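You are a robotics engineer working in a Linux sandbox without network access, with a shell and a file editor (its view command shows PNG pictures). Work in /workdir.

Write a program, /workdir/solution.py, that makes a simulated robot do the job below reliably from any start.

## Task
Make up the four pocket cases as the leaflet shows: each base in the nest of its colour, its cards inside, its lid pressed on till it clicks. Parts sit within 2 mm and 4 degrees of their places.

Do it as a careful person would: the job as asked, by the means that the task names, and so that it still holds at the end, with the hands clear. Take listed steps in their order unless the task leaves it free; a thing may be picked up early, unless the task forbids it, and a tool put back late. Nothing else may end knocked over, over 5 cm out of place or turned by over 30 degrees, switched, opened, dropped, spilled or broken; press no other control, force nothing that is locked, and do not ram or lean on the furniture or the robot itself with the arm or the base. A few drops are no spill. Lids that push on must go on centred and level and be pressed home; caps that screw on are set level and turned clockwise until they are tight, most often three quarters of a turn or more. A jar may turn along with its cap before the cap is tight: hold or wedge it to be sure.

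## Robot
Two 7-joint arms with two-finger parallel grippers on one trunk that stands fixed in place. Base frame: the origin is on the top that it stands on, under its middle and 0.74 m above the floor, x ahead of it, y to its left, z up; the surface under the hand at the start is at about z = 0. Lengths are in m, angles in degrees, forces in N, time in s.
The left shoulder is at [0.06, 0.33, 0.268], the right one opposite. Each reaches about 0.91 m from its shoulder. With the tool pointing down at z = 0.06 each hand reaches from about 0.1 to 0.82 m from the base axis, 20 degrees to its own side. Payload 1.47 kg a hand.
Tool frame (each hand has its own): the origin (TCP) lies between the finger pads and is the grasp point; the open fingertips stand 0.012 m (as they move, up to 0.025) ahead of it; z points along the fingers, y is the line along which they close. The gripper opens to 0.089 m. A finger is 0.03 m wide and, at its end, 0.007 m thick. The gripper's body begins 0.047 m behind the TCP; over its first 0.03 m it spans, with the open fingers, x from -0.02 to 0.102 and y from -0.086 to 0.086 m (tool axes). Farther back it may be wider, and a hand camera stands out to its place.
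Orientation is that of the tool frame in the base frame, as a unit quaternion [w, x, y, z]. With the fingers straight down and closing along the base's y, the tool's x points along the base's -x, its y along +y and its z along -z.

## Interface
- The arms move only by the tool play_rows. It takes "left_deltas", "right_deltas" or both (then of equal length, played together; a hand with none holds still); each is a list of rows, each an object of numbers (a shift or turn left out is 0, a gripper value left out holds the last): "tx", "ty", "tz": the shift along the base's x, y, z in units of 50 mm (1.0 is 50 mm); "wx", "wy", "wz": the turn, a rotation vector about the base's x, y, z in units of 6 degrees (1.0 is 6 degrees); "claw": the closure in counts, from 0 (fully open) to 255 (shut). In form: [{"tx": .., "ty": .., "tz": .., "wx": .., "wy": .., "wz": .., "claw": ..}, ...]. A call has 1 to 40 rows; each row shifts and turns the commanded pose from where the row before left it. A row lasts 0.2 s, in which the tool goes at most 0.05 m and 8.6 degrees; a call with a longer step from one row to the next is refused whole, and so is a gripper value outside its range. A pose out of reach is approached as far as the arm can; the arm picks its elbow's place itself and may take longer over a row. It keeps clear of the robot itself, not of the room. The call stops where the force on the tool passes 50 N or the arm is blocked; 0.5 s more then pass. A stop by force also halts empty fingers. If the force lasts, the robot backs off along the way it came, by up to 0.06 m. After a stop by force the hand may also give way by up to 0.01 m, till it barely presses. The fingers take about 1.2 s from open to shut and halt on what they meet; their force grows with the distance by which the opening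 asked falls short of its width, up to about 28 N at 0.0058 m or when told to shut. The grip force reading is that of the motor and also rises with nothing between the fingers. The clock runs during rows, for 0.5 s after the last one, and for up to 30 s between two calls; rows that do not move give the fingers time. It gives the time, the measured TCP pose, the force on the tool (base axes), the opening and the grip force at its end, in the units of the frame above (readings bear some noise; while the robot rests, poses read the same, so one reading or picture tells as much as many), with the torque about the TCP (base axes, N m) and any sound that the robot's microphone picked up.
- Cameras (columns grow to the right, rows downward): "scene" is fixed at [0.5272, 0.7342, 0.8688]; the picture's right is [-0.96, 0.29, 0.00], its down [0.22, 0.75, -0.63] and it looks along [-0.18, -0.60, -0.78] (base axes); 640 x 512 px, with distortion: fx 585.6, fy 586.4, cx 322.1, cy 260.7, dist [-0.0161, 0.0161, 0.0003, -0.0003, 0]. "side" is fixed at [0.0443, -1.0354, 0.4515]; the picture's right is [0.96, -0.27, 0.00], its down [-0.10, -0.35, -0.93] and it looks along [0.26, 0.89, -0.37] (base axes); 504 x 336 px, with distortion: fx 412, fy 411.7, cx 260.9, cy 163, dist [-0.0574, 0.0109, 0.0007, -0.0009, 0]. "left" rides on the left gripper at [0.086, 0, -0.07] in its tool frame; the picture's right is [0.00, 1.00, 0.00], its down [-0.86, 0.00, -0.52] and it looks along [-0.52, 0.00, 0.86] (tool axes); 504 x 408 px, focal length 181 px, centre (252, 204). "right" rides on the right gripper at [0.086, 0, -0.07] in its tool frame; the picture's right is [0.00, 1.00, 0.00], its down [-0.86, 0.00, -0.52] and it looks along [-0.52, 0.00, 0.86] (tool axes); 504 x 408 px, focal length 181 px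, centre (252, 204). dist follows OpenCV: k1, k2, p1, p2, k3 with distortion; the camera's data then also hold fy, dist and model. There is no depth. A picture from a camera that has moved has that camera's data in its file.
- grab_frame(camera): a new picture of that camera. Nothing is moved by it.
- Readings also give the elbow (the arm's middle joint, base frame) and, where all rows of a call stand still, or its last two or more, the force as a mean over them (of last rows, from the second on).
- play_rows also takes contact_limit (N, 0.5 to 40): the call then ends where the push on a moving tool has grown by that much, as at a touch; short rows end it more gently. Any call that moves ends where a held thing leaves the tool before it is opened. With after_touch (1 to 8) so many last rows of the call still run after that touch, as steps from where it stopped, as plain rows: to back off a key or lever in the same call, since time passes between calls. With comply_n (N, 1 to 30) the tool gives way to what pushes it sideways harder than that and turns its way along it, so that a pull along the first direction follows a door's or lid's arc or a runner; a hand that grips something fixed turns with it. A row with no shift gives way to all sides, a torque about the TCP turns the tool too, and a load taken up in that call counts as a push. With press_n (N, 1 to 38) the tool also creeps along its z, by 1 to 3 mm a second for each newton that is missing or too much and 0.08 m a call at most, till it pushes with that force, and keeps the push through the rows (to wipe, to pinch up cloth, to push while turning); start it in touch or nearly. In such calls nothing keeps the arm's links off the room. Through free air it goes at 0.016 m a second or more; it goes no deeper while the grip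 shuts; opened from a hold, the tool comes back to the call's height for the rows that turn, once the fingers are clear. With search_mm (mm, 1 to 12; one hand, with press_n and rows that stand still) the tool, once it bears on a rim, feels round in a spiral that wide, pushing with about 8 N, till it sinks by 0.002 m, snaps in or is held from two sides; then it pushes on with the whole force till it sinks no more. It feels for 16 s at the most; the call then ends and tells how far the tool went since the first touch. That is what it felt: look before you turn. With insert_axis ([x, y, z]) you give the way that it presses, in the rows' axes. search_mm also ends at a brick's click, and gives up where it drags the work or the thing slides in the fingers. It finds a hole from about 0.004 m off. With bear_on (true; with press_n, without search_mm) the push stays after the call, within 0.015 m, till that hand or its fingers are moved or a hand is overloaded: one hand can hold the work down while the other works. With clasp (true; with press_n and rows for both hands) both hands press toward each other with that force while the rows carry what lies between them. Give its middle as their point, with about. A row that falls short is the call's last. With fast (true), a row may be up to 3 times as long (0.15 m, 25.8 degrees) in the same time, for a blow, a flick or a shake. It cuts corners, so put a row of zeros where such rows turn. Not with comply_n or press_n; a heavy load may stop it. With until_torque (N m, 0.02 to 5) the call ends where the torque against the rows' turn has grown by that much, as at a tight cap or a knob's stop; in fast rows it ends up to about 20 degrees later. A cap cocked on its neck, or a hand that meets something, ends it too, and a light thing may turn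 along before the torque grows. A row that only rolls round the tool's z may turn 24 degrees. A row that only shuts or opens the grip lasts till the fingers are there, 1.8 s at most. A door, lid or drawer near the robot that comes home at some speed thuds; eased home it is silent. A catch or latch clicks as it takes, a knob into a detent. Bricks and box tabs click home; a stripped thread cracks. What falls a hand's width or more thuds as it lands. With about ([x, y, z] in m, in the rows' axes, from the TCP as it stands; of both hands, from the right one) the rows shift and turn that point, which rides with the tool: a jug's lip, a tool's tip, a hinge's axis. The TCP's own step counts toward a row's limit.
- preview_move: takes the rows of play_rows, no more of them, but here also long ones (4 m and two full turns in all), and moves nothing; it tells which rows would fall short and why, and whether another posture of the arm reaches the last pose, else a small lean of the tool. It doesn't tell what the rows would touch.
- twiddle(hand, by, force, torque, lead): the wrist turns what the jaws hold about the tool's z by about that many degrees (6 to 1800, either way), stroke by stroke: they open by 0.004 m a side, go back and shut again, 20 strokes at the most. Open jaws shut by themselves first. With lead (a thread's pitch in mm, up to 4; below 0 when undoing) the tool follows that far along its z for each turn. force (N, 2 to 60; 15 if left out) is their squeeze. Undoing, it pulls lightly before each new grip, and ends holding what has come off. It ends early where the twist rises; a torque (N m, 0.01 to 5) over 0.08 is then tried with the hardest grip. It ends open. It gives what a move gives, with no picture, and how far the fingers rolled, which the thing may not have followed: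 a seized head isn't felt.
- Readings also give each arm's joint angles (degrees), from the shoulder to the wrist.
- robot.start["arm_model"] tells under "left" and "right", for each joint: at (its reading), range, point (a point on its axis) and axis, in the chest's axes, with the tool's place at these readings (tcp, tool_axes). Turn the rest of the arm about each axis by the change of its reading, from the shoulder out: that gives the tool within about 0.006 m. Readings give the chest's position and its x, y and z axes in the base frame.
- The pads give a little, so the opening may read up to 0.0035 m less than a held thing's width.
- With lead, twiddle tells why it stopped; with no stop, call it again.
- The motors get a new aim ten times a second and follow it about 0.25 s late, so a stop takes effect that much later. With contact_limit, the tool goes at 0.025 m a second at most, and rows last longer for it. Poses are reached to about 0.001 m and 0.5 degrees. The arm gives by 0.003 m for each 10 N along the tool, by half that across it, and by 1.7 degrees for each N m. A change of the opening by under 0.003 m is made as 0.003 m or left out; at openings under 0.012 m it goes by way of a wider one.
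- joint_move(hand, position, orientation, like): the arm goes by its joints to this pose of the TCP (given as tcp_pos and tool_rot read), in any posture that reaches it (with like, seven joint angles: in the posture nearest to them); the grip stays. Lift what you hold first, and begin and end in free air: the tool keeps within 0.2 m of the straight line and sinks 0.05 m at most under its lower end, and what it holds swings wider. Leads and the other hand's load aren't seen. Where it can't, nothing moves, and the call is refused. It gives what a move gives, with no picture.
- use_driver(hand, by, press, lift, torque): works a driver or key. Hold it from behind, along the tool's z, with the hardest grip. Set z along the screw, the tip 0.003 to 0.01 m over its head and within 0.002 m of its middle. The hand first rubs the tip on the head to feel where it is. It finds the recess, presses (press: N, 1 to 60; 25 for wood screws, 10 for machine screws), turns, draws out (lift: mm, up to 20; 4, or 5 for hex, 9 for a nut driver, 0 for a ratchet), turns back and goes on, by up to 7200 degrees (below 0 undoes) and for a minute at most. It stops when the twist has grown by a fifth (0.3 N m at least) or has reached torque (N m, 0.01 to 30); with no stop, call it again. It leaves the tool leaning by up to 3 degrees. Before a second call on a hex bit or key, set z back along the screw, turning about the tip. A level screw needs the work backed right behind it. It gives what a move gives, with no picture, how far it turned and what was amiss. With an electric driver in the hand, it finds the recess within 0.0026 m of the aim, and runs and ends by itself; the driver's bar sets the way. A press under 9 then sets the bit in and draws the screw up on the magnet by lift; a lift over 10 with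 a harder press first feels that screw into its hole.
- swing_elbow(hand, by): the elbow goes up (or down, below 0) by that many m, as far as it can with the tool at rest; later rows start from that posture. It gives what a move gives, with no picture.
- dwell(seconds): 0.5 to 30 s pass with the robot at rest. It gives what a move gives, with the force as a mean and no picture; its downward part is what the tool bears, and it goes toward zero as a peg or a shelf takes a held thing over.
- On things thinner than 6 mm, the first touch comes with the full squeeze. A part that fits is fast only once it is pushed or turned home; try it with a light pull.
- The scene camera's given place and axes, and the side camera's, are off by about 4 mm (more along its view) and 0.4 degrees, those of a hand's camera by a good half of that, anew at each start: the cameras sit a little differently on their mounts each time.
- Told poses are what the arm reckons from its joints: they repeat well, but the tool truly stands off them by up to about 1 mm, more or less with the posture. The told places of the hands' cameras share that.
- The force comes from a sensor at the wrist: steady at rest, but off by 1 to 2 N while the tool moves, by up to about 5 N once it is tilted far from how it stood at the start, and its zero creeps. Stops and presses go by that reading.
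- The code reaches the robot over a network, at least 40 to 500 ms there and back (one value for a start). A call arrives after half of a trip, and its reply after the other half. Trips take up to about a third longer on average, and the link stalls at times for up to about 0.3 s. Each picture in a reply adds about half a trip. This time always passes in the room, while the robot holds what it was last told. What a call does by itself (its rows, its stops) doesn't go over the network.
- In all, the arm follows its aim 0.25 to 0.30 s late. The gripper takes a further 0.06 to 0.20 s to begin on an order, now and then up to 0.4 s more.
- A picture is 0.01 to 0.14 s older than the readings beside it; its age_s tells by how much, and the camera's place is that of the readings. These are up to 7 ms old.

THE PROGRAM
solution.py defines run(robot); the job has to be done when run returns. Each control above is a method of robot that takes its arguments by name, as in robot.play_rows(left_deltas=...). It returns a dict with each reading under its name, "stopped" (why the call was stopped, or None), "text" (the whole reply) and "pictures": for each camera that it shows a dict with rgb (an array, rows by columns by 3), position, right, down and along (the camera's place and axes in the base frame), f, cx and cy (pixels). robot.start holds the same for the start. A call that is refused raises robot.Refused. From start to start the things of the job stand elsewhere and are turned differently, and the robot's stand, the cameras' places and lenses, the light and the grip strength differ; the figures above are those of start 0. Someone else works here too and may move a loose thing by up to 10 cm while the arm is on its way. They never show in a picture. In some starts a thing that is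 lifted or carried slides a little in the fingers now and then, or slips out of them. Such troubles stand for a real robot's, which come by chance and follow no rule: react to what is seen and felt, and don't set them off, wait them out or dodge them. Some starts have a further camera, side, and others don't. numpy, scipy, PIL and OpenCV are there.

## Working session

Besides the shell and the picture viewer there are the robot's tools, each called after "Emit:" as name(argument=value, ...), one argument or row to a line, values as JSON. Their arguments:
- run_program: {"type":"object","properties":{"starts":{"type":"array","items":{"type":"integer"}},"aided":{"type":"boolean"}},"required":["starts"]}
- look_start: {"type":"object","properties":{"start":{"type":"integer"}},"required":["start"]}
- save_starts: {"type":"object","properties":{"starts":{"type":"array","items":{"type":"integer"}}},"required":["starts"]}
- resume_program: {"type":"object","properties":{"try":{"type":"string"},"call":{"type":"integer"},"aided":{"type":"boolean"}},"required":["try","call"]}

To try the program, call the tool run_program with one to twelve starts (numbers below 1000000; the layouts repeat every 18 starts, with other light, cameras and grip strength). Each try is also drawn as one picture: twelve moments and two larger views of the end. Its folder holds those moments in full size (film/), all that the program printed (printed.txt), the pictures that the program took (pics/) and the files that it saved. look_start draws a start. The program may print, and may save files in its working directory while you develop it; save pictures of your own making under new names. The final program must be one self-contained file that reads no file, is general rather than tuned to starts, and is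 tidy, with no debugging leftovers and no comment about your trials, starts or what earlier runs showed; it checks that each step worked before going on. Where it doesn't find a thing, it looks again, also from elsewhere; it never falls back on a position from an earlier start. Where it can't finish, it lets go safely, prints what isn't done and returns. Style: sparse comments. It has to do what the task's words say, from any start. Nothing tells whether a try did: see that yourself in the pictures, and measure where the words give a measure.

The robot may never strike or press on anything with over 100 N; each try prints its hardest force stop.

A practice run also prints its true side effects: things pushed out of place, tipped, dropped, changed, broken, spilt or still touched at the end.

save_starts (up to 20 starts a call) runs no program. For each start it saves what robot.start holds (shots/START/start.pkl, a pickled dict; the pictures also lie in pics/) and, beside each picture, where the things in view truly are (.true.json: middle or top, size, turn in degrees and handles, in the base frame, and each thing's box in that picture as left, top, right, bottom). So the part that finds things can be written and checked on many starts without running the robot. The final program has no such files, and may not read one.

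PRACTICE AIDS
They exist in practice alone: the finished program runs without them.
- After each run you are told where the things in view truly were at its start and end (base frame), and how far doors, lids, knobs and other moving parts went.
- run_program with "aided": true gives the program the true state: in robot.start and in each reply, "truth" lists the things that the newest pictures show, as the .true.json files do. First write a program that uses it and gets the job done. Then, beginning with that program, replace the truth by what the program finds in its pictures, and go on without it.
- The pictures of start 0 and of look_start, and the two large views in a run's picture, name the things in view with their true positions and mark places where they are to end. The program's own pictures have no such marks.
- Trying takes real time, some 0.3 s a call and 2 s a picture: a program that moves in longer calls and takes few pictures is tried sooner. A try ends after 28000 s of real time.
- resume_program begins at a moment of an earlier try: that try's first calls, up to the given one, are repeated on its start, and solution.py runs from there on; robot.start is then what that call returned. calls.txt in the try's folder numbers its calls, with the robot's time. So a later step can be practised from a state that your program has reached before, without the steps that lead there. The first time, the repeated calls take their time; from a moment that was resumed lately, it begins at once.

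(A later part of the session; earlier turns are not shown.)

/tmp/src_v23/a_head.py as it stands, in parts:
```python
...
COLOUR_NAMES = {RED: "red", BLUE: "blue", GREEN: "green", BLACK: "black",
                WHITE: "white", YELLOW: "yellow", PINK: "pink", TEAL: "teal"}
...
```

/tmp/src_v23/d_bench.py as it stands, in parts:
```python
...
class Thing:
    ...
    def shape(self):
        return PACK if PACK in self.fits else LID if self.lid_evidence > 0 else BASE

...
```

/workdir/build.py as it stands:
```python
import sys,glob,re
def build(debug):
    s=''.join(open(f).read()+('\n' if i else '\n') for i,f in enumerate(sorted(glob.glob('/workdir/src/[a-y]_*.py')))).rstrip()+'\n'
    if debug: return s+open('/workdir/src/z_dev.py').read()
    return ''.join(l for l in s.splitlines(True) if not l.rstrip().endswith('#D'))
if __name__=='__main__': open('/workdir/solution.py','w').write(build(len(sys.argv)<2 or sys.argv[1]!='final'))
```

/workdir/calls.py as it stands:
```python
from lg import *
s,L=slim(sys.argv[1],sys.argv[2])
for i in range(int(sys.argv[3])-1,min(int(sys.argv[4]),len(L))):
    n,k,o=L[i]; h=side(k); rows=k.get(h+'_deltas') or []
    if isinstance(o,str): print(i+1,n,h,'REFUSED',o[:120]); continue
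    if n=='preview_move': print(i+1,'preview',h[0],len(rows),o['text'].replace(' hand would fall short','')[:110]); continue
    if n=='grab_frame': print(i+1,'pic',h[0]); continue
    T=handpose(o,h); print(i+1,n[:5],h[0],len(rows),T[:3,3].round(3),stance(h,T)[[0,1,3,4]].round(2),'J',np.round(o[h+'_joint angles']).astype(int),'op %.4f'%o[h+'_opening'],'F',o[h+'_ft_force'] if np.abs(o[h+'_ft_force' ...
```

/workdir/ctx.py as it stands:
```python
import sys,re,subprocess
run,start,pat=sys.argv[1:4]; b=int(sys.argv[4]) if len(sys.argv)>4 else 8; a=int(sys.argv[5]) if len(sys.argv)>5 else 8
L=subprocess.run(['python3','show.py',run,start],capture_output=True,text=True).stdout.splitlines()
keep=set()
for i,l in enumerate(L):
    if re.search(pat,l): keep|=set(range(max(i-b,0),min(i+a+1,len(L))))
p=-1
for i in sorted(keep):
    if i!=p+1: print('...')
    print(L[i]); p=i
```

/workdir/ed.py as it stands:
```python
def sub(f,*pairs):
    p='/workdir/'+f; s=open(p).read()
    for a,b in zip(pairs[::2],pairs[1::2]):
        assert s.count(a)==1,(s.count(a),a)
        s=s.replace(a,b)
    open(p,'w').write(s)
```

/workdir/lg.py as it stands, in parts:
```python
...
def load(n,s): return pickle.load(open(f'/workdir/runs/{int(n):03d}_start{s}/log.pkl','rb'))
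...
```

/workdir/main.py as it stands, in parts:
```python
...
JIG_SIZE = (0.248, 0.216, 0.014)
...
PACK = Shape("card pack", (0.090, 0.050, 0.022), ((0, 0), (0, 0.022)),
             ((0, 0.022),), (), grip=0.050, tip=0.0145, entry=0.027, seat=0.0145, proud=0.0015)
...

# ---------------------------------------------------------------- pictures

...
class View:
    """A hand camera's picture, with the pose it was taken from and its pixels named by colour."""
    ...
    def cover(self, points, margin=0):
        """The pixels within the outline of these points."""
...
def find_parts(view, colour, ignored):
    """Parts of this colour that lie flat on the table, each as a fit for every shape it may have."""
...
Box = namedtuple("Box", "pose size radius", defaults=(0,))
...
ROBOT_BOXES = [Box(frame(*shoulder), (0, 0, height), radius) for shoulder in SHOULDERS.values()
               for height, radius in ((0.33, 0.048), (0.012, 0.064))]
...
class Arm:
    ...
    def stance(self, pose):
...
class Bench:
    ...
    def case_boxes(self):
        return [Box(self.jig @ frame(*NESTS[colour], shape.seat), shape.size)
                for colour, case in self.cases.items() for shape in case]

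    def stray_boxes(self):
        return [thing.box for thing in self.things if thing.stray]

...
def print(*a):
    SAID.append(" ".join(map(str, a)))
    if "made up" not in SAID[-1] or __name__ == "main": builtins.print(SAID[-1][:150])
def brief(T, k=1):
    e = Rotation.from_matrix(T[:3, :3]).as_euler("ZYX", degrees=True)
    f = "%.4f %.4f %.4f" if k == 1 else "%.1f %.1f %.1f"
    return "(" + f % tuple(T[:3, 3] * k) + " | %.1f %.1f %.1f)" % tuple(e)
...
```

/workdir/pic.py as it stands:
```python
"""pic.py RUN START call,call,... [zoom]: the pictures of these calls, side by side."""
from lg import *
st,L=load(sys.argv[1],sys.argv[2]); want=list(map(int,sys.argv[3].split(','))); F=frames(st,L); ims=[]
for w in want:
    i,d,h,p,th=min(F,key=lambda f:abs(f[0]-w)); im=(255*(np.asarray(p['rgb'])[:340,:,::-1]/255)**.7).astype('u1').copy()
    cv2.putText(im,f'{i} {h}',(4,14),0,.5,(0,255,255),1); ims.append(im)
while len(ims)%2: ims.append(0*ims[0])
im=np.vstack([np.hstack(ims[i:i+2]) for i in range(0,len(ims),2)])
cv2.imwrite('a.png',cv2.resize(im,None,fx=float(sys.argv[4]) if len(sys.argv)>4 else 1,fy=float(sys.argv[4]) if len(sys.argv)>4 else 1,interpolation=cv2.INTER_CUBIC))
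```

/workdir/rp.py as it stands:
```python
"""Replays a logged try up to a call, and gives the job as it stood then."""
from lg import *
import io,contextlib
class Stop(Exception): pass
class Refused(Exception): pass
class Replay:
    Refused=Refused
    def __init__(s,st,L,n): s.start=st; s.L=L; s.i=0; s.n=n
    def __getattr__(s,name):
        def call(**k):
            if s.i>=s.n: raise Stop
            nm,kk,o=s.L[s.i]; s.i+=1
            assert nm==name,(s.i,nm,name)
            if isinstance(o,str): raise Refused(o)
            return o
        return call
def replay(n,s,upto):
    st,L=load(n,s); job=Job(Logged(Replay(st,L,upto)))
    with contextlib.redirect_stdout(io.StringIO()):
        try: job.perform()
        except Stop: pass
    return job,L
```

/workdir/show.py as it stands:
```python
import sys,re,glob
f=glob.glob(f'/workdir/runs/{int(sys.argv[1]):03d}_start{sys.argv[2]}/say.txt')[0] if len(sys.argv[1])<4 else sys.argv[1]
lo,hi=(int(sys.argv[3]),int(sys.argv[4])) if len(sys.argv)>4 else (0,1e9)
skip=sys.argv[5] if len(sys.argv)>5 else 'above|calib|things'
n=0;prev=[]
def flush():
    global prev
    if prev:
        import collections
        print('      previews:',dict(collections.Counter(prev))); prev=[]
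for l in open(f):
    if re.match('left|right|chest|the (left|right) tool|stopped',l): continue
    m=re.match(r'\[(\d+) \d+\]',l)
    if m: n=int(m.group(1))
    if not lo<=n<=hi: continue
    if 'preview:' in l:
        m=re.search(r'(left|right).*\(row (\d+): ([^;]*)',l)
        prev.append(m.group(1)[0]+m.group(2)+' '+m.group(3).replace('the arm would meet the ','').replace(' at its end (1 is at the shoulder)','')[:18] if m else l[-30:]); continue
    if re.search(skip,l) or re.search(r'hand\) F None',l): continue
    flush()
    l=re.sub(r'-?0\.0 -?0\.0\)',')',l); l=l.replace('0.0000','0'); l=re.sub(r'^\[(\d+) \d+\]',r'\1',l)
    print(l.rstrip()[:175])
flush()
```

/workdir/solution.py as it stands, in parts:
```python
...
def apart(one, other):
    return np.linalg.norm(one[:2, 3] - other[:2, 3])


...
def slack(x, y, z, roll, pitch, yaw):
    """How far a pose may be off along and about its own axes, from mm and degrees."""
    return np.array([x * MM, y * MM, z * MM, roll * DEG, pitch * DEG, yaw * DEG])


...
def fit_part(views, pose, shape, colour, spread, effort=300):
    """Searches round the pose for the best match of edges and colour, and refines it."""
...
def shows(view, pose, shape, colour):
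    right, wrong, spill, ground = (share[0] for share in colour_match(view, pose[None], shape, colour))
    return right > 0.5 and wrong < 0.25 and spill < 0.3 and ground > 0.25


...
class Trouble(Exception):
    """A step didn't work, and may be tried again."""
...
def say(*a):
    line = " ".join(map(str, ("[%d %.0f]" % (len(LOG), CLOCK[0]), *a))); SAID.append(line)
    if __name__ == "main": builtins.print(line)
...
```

```bash
cd /workdir; rm hv.pkl hv_?.pkl; python3 ctx.py 25 938222 "met some|neither" 6 3 | head -70
```

```text
...
128   in hand 0.0550 (-0.2 -0.1 0.5 | 0.2 -0.0 -0.3) sup 0.84 sc 0.68
130   hover jig (-0.0 0.2 -0.0 | 0.0 ) part (-0.1 -0.0 0.1 | 0.1 ) [0.86 0.82]
132   down [0. 0.] (0.2 0.5 -0.5 | -0.1 0.0 0.1)
135 == card pack black
136 plan left (0.0165 0.4590 0 | 88.2 ) grip (16.8 -0.0 29.7 | 180.0 -15.0 0.0) 0.066 turn None ev 0.0 w 1.0 [101.07   0.21 167.18]
141 plan left (0.0185 0.4587 0.0002 | 89.0 ) grip (32.6 -3.9 31.1 | -20.0 3) 0.08 turn None ev 0.0 w 5.0 [ 88.5    0.28 340.49]
teal card pack: the fingers met something
150 == card pack black
160   stray (0.0694 0.4640 0.0005 | 89.8 0.2 0.0) score 0.94 sup 0.94
160   side (0.0680 0.4446 -0.0285 | -91.5 5.5 16.3) score 0.56 sup 0.44
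161 plan left (0.0693 0.4639 0.0002 | 89.8 ) grip (16.8 -0.0 29.7 | 180.0 -15.0 0.0) 0.066 turn None ev 0.0 w 4.4 [ 87.45   0.21 182.37]
teal card pack: neither hand can take it as it lies
163 == card pack black
173   stray (0.0695 0.4639 0.0006 | 89.8 0.2 0.1) score 0.95 sup 0.91
173   side (0.0609 0.4640 -0.0268 | 89.9 -0.0 -6.7) score 0.82 sup 0.74
174 plan left (0.0695 0.4639 0.0002 | 89.8 ) grip (16.8 -0.0 29.7 | 180.0 -15.0 0.0) 0.066 turn None ev 0.0 w 4.9 [ 87.4    0.21 182.44]
teal card pack: neither hand can take it as it lies
176 == card pack black
187   stray (0.0694 0.4639 0.0007 | 89.9 0.1 -0.1) score 0.95 sup 0.88
187   side (0.0605 0.4476 -0.0277 | -92.5 12.9 6.1) score 0.67 sup 0.43
188 plan left (0.0694 0.4640 0.0002 | 89.8 ) grip (16.8 -0.0 29.7 | 180.0 -15.0 0.0) 0.066 turn None ev 0.0 w 4.9 [ 87.45   0.21 182.4 ]
teal card pack: neither hand can take it as it lies
190 == card pack black
202   stray (0.0695 0.4641 0.0006 | 89.8 0.0 0.1) score 0.95 sup 0.92
202   side (0.0612 0.4646 -0.0266 | 89.7 -0.6 -6.9) score 0.82 sup 0.67
203 plan left (0.0696 0.4641 0.0002 | 89.8 ) grip (16.8 -0.0 29.7 | 180.0 -15.0 0.0) 0.066 turn None ev 0.0 w 4.9 [ 87.38   0.22 182.44]
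teal card pack: neither hand can take it as it lies
205 == card pack black
216   stray (0.0697 0.4640 0.0004 | 89.9 0.0 -0.4) score 0.95 sup 0.91
216   side (0.0607 0.4639 -0.0270 | 90.0 0.2 -6.5) score 0.84 sup 0.67
217 plan left (0.0695 0.4640 0.0002 | 89.9 ) grip (16.8 -0.0 29.7 | 180.0 -15.0 0.0) 0.066 turn None ev 0.0 w 4.8 [ 87.45   0.21 182.47]
teal card pack: neither hand can take it as it lies
219 == card pack black
230   stray (0.0696 0.4640 0.0004 | 89.9 -0.1 -0.2) score 0.95 sup 0.89
230   side (0.0610 0.4474 -0.0269 | -92.3 12.5 6.5) score 0.68 sup 0.44
231 plan left (0.0695 0.4641 0.0001 | 89.9 ) grip (16.8 -0.0 29.7 | 180.0 -15.0 0.0) 0.066 turn None ev 0.0 w 5.0 [ 87.42   0.22 182.45]
teal card pack: neither hand can take it as it lies
235 == card pack black
245   stray (0.0695 0.4639 0.0004 | 89.8 0.1 -0.0) score 0.95 sup 0.91
245   side (0.0607 0.4640 -0.0270 | 90.0 -0.1 -6.5) score 0.81 sup 0.68
246 plan left (0.0695 0.4638 0.0002 | 89.9 ) grip (16.8 -0.0 29.7 | 180.0 -15.0 0.0) 0.066 turn None ev 0.0 w 4.9 [ 87.42   0.21 182.46]
teal card pack: neither hand can take it as it lies
248 == card pack black
259   stray (0.0695 0.4639 0.0005 | 89.8 0.2 -0.2) score 0.95 sup 0.91
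259   side (0.0604 0.4640 -0.0270 | 90.0 0.0 -6.2) score 0.82 sup 0.70
260 plan left (0.0694 0.4639 0.0002 | 89.8 ) grip (16.8 -0.0 29.7 | 180.0 -15.0 0.0) 0.066 turn None ev 0.0 w 4.9 [ 87.43   0.21 182.4 ]
teal card pack: neither hand can take it as it lies
263 == card pack black
274   stray (0.0696 0.4641 0.0005 | 89.8 0.0 -0.3) score 0.95 sup 0.91
274   side (0.0607 0.4642 -0.0270 | 89.9 -0.1 -6.4) score 0.82 sup 0.68
275 plan left (0.0694 0.4641 0.0002 | 89.9 ) grip (16.8 -0.0 29.7 | 180.0 -15.0 0.0) 0.066 turn None ev 0.0 w 4.9 [ 87.44   0.22 182.44]
teal card pack: neither hand can take it as it lies
277 == card pack black
288   stray (0.0696 0.4640 0.0006 | 89.8 0.0 -0.2) score 0.95 sup 0.91
288   side (0.0608 0.4640 -0.0269 | 90.0 0.1 -6.7) score 0.83 sup 0.68
```

```bash
cd /workdir; python3 show.py 25 938222 277 345 | head -40; python3 pic.py 25 938222 141,161,163,233 1
```

```text
277 == card pack black
288   stray (0.0696 0.4640 0.0006 | 89.8 0.0 -0.2) score 0.95 sup 0.91
288   side (0.0608 0.4640 -0.0269 | 90.0 0.1 -6.7) score 0.83 sup 0.68
289 plan left (0.0694 0.4381 0.0002 | -90.1 ) grip (-16.8 0.0 29.7 | 0.0 -15.0 0.0) 0.066 turn None ev 0.0 w 2.1 [ 87.09   0.19 182.77]
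293 plan left (0.0695 0.4635 0.0001 | 89.9 ) grip (5.8 -0.0 29.7 | 180.0 -15.0 0.0) 0.066 turn None ev 0.0 w 5.2 [ 87.28   0.2  182.58]
299 == card pack black
303   set down (0.2700 0.4198 -0.0002 | 89.8 0.0 -0.1)
309 plan left (0.2702 0.4204 0.0001 | 89.9 ) grip (-32.6 -3.9 31.1 | -160.0 3) 0.08 turn None ev 0.0 w 6.1 [-12.84   0.26 302.74]
314 plan left (0.2701 0.4202 0.0002 | 89.9 ) grip (0.0 0.0 37.1 | 180.0 ) 0.066 turn 0 ev 0.0 w 5.2 [ 23.23   0.23 246.66]
317   print 0.127
321   in hand 0.0499 (-0.2 0.1 -0.2 | 0.0 0.1 0.1) sup 0.94 sc 0.77
323   hover jig (-0.3 -0.1 -0.0 | -0.0 ) part (0.0 -0.0 0.1 | 0.0 ) [0.95 0.96]
325   down [0. 0.] (-0.4 -0.1 0.5 | -0.4 0.2 0.2)
328 == card pack red
329 plan left (0.4330 0.4454 0.0002 | -101.0 ) grip (0.0 0.0 37.1 | 0.0 ) 0.066 turn 0 ev 0.0 w 3.2 [ 17.19   0.39 241.77]
335   in hand 0.0499 (0.5 -0.1 -0.2 | 0.0 -0.1 -0.2) sup 0.95 sc 0.79
337   hover jig (0.3 -0.2 0.0 | -0.0 ) part (-0.1 -0.0 0.1 | -0.0 ) [0.96 0.88]
339   down [0. 0.] (1.0 0.0 0.2 | 0.2 0.1 0.1)
342 == card pack green
343 plan left (0.1631 -0.1986 0 | -8.0 ) grip (0.0 0.0 37.1 | 0.0 ) 0.066 turn 0 ev 0.0 w 2.2 [-78.96   0.54  70.96]
```

View /workdir/a.png

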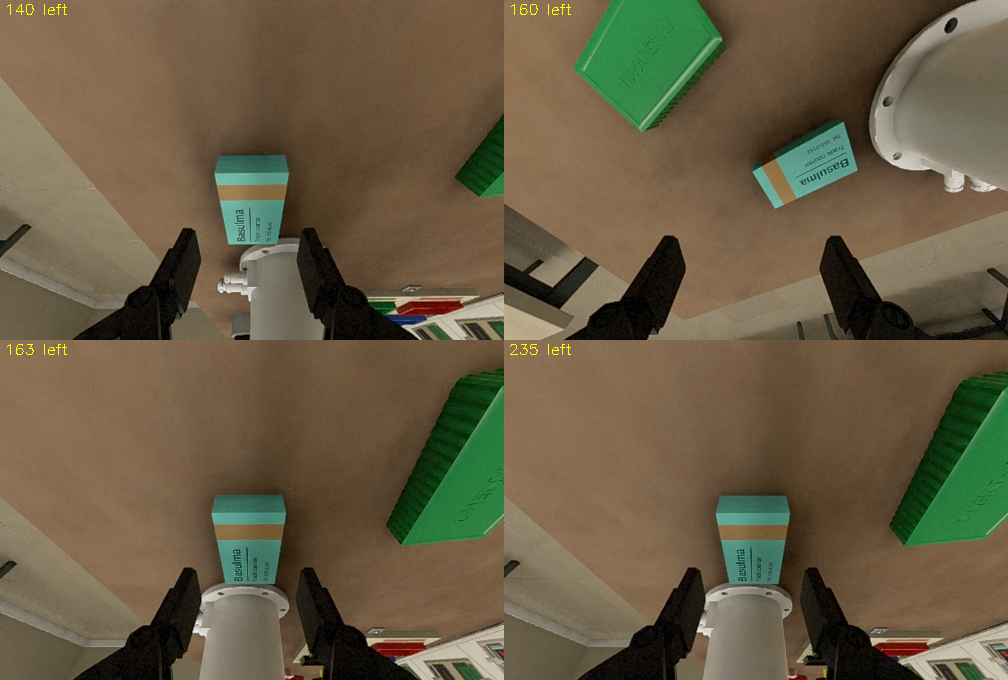

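```bash
cd /workdir; python3 calls.py 25 938222 141 150 | cut -c1-200; cat > q.py <<'EOF'
from rp import *
import main
job,L=replay(25,938222,163)
for t in job.bench.things:
    if t.colour==TEAL: print(brief(t.pose),t.weight,t.lie)
arm=job.arms[0]; print(brief(arm.aim), arm.stance(arm.aim), job.caution.values())
v=View(L[162][2]['pictures']['left'],arm.pose,arm.opening,arm.mount,arm.table)
b=job.bench
boxes = ROBOT_BOXES + b.leaflet + b.case_boxes() + b.stray_boxes() + [Box(b.jig, JIG_SIZE)]
ignored = np.any([v.cover(p) for p in map(box_corners, boxes)], axis=0)
for f in find_parts(v,TEAL,ignored): print('fit',brief(f[PACK].pose),f[PACK].support,f[PACK].score)
im=v.rgb[...,::-1].copy(); im[ignored]*=.5; cv2.imwrite('a.png',cv2.resize(im,None,fx=2,fy=2))
EOF
OMP_NUM_THREADS=1 python3 q.py 2>&1 | tail -8
```

```text
141 preview l 20 every row is in reach
142 play_ l 25 [0.024 0.491 0.077] [ 88.24   0.28 340.87  30.13] J [-133  -28   48  165    9   64  149] op 0.0796 F    
143 swing l 0 [0.023 0.491 0.077] [ 88.33   0.28 340.7   30.21] J [-114  -22   27  165   -2   64  158] op 0.0796 F    REACH
144 joint l 0 [0.023 0.491 0.076] [ 88.34   0.28 340.79  30.19] J [-100  -20   11  165   -8   64  164] op 0.0796 F    
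145 pic l
146 preview l 1 every row is in reach
147 play_ l 2 [0.024 0.492 0.047] [ 88.31   0.28 340.83  30.34] J [-101  -13   12  166  -10   56  166] op 0.0796 F    
148 play_ l 5 [0.023 0.492 0.043] [ 88.54   0.28 340.63  30.16] J [-101  -12   11  166  -10   55  166] op 0.0800 F  stopped in row 3 (left hand): the force on the tool changed by as much as was asked;
149 play_ l 1 [0.023 0.492 0.043] [ 88.44   0.28 340.71  30.25] J [-101  -12   11  166  -10   55  166] op 0.0889 F    
150 play_ l 2 [0.023 0.492 0.088] [ 88.41   0.28 340.42  29.93] J [-99 -23  10 164  -7  66 163] op 0.0889 F    
[ WARN:0@17.493] global loadsave.cpp:1063 imwrite_ Unsupported depth image for selected encoder is fallbacked to CV_8U.
(0.0692 0.4639 0.0002 | 89.8 0.0 0.0) 4.79986572144074 0
(0.0692 0.4639 0.0001 | 89.9 0.0 0.0) 4.7945197262642925 0
(0.0693 0.4807 0.0749 | -90.2 -15.0 0.0) [ 87.46787989   0.21496281   0.07485074 182.30901645 -15.0346018
   0.01271056] dict_values([0.0, 0])
fit (0.0692 0.4639 0.0002 | 89.8 0.0 0.0) 0.9645051662673402 0.9299218512791212
fit (0.0692 0.4639 0.0001 | 89.9 0.0 0.0) 0.96358091281668 0.9294123286660959
```

```bash
cd /workdir; python3 ctx.py 25 34397 "neither" 5 6 | cut -c1-170; python3 ctx.py 25 423115 "go in" 22 12 | cut -c1-150; grep -l "neither" runs/02[2-5]*/say.txt
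```

```text
...
55 plan right (0.1506 -0.1212 -0 | -150.3 ) grip (0.0 0.0 29.3 | 0.0 ) 0.075 turn 180 ev -7.5 w 4.4 [ 66.54   0.23 143.15]
63   in hand 0.0548 (-0.1 -0.1 -0.5 | 0.1 ) sup 0.90 sc 0.74
65   hover jig (0.0 -0.3 -0.3 | 0.0 -0.1 0.1) part (0.0 0.1 -0.1 | 0.0 ) [0.92 0.85]
67   down [0. 0.] (0.5 -0.4 -0.9 | 0.0 0.1 0.0)
70 == base red
red base: neither hand can take it as it lies
70 == base red
74 lookout right [-25.     0.28   0.24 270.  ] 12
75 plan right (0.2269 -0.4353 -0 | 88.6 ) grip (0.0 0.0 29.3 | 180.0 ) 0.075 turn 0 ev -0.9 w 1.9 [-32.24   0.2  300.84]
81   felt 0.0086
88   in hand 0.0548 (-0.3 0.0 -0.0 | 0.0 -0.1 -0.1) sup 0.87 sc 0.69
90   hover jig (-0.3 0.1 -0.3 | -0.0 -0.1 -0.0) part (-0.0 0.0 -0.2 | -0.1 -0.1 -0.0) [0.91 0.85]
...
70   in hand 0.0547 (-0.7 0.0 0.4 | 0.0 -0.0 -0.1) sup 0.75 sc 0.62
72   hover jig (0.0 0.0 0.0 | -0.0 ) part (0.0 0.0 -0.0 | 0.0 ) [0.76 0.62]
74   down [0. 0.] (-0.5 -0.3 -0.4 | -0.2 0.1 0.0)
77 == base blue
81 plan left (0.2581 0.3915 -0 | 60.3 ) grip (0.0 0.0 29.3 | 0.0 ) 0.075 turn 0 ev -2.4 w 1.6 [17.25  0.21 43.01]
88   in hand 0.0547 (-0.3 0.3 -0.2 | 0.2 0.0 0.1) sup 0.89 sc 0.74
90   hover jig (0.2 -1.2 -0.1 | 0.0 -0.0 0.1) part (0.1 0.1 -0.1 | 0.1 ) [0.9  0.73]
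92   down [0. 0.] (0.6 -0.3 2.9 | 0.1 )
93   down [1.2 0. ] (2.3 0.3 3.4 | 0.1 -0.2 -0.0)
94   down [-1.2  0. ] (-0.9 0.1 2.6 | 0.1 )
95   down [0.6 1. ] (1.1 1.1 3.6 | 0.1 -0.2 -0.0)
96   down [-0.6 -1. ] (-0.2 -0.2 2.9 | 0.1 )
97   down [-0.6  1. ] (-0.3 0.8 2.4 | 0.1 -0.0 -0.1)
98   down [ 0.6 -1. ] (0.8 -1.5 3.7 | 0.1 )
99   down [2.4 0. ] (3.7 0.0 3.3 | 0.1 -0.2 -0.0)
100   down [1.7 1.7] (2.5 1.6 3.5 | 0.1 -0.2 -0.1)
101   down [0.  2.4] (0.2 3.0 3.5 | 0.1 )
102   down [-1.7  1.7] (-0.9 1.0 2.4 | 0.1 -0.2 -0.1)
103   down [-2.4  0. ] (-2.1 -0.3 3.6 | 0.1 )
104   down [-1.7 -1.7] (-1.2 -1.9 3.8 | 0.1 -0.0 -0.1)
105   down [-0.  -2.4] (0.7 -2.3 3.6 | 0.1 -0.0 -0.1)
106   down [ 1.7 -1.7] (2.3 -2.2 3.6 | 0.1 )
blue base: it didn't go in
107 == base blue
111   set down (0.2106 -0.0003 -0.0003 | -0.2 -0.2 -0.0)
117 plan left (0.2104 -0.0003 -0 | -0.3 ) grip (0.0 0.0 29.3 | 0.0 ) 0.075 turn 0 ev -10.0 w 4.7 [-65.51   0.36  65.2 ]
122   felt 0.0088
129   in hand 0.0547 (-0.1 0.2 -0.2 | -0.3 -0.0 -0.1) sup 0.81 sc 0.74
131   hover jig (0.4 -0.5 0.1 | 0.0 -0.0 0.1) part (0.0 -0.0 -0.1 | -0.1 ) [0.82 0.64]
133   down [0. 0.] (-0.3 -0.4 -0.8 | -0.1 0.1 -0.1)
136 == base green
137 plan left (0.4020 0.4005 -0 | -7.5 ) grip (0.0 0.0 29.3 | 180.0 ) 0.075 turn 0 ev -2.3 w 2.0 [ 11.65   0.35 160.81]
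143   in hand 0.0547 (0.4 -0.0 -0.5 | 0.1 0.1 0.1) sup 0.90 sc 0.71
145   hover jig (-0.1 -0.7 -0.5 | 0.0 ) part (0.0 0.0 0.1 | 0.0 ) [0.9  0.84]
147   down [0. 0.] (-0.4 0.4 -0.6 | -0.2 )
runs/023_start101/say.txt
runs/023_start91/say.txt
runs/025_start34397/say.txt
runs/025_start938222/say.txt
```

```bash
cd /workdir; python3 ctx.py 23 101 "neither" 3 3 | cut -c1-170;  python3 ctx.py 23 91 "neither" 3 3 | cut -c1-170; cat > q.py <<'EOF'
from rp import *
job,L=replay(25,34397,69)
for t in job.bench.things: print(COLOUR_NAMES[t.colour],t.shape.name,brief(t.pose),round(t.weight,2),t.lie)
print(job.bench.cases)
EOF
OMP_NUM_THREADS=1 python3 q.py 2>&1 | cut -c1-100| tail -14
```

```text
...
75   stray (0.1452 0.0048 -0.0011 | -92.7 0.4 -1.8) score 0.97 sup 0.64
75   side (0.1721 -0.0027 -0.0076 | 48.3 -41.1 -19.4) score 0.62 sup 0.50
87   dragged (0.1459 0.0049 0.0286 | 176.8 ) (0.1153 0.0788 0.0286 | 176.8 ) (0.1155 0.0762 0.0294 | 177.0 0.1 0.3)
red base: neither hand can take it as it lies
88 == base red
98   stray (0.1143 0.0765 -0.0019 | -92.7 0.0 2.0) score 0.90 sup 0.68
98   side (0.1227 0.0681 -0.0300 | -83.5 -13.6 24.6) score 0.71 sup 0.40
...
293   down [0. 0.] (-0.9 0.2 -0.1 | -0.0 -0.1 0.1)
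298 == lid red
      previews: {"r9 robot's body": 2}
red lid: neither hand can take it as it lies
300 == lid red
309   stray (0.2043 -0.3678 0.0007 | 114.6 -0.5 0.7) score 0.92 sup 0.84
309   side (0.2076 -0.3701 -0.0297 | 113.5 4.7 15.2) score 0.64 sup 0.53
...
259     left stopped in row 12 (left hand) F snap [0.2942 0.101  0.0641] [-1.1, 1.0, 3.8]
259   pressed (1.3 -0.7 -0.2 | 0.2 0.1 0.0) 1
260 == lid blue
blue lid: neither hand can take it as it lies
260 == lid blue
269   stray (0.4027 0.4165 0.0007 | -70.9 0.4 -0.6) score 0.95 sup 0.80
269   side (0.4217 0.4240 -0.0130 | -70.8 0.4 52.0) score 0.69 sup 0.59
blue lid (0.4230 0.2422 -0.0000 | 108.5 0.0 -0.0) 1.95 0
green base (0.3831 -0.0491 0.0000 | -45.0 0.0 0.0) 1.43 0
black base (0.4106 -0.4745 0.0000 | -2.0 -0.0 0.0) 1.77 0
red lid (0.2390 -0.7285 0.0000 | -105.9 -0.0 -0.0) 1.52 0
black lid (0.4850 -0.5827 0.0001 | 23.3 0.0 0.0) 1.53 0
pink card pack (0.1026 -0.4700 0.0001 | -44.5 -0.0 -0.0) 1.2 0
green lid (0.2525 0.1475 -0.0000 | -179.4 -0.0 -0.0) 2.43 0
teal card pack (0.1267 0.0309 0.0000 | -125.2 -0.0 -0.0) 1.87 0
yellow card pack (0.3079 -0.5762 0.0000 | 126.1 0.0 0.0) 1.61 0
white card pack (0.2692 0.2497 0.0001 | -13.6 -0.0 0.0) 2.34 0
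red lid (0.1210 -0.4000 0.0001 | -44.2 0.0 0.0) 0.76 0
{5: [], 6: [Shape(name='base', size=(0.0984, 0.0585, 0.017), profile=((0.0002, 0), (0.0002, 0.005), 
```

```bash
cd /workdir; cat ed.py; cat > p.py <<'EOF'
from ed import sub
sub('b_vision','''            if not shows(view, pose, shapes[-1], colour):
                break
''','''            is_known = any(apart(pose, fits[shapes[-1]].pose) < 0.03 for fits in found)
            if is_known or not shows(view, pose, shapes[-1], colour):
                break
''')
sub('e_job','''        if min(supports) < min(0.6 * max(load.support, *supports), 0.5):
            raise Trouble("it has shifted in the fingers")
''','''        if min(supports) < min(0.6 * max(load.support, *supports), 0.5):
            as_taken, as_slid = (fit_part([view], pose, shape, load.colour, spread).score
                                 for spread in (slack(0.2, 0.2, 0.2, 0.1, 0.1, 0.1), slack(5, 0.3, 2, 0.1, 4, 0.3)))
            say("  slid? %.2f %.2f" % (as_taken, as_slid))  #D
            if min(supports) < 0.25 or as_taken < max(as_slid - 0.07, 0.5):
                raise Trouble("it has shifted in the fingers")
''')
EOF
python3 p.py; python3 build.py; grep -n "as_slid" solution.py | head -3
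```

```text
def sub(f,*pairs):
    p='/workdir/'+f; s=open(p).read()
    for a,b in zip(pairs[::2],pairs[1::2]):
        assert s.count(a)==1,(s.count(a),a)
        s=s.replace(a,b)
    open(p,'w').write(s)Traceback (most recent call last):
  File "/workdir/p.py", line 2, in <module>
    sub('b_vision','''            if not shows(view, pose, shapes[-1], colour):
    ~~~^^^^^^^^^^^^^^^^^^^^^^^^^^^^^^^^^^^^^^^^^^^^^^^^^^^^^^^^^^^^^^^^^^^^^^^^
                    break
                    ^^^^^
    ...<2 lines>...
                    break
                    ^^^^^
    ''')
    ^^^^
  File "/workdir/ed.py", line 2, in sub
    p='/workdir/'+f; s=open(p).read()
                       ~~~~^^^
FileNotFoundError: [Errno 2] No such file or directory: '/workdir/b_vision'
```

```bash
cd /workdir; sed -i "s/sub('b_vision'/sub('src\/b_vision.py'/; s/sub('e_job'/sub('src\/e_job.py'/" p.py; python3 p.py; python3 build.py; grep -n "as_slid" solution.py | head -3; cp -r src /tmp/src_v24; python3 -c "import dev"; OMP_NUM_THREADS=1 timeout -s INT 500 python3 mock.py 3 2>&1 | tail -4 | cut -c1-200
```

```text
1520:            as_taken, as_slid = (fit_part([view], pose, shape, load.colour, spread).score
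1522:            say("  slid? %.2f %.2f" % (as_taken, as_slid))  #D
1523:            if min(supports) < 0.25 or as_taken < max(as_slid - 0.07, 0.5):
The blue case is made up.
The green case is made up.
The black case is made up.
layout 3 bad [] hits 0 calls 254 est 401s robot 303s cpu 24s looks 0 relocs -12
```

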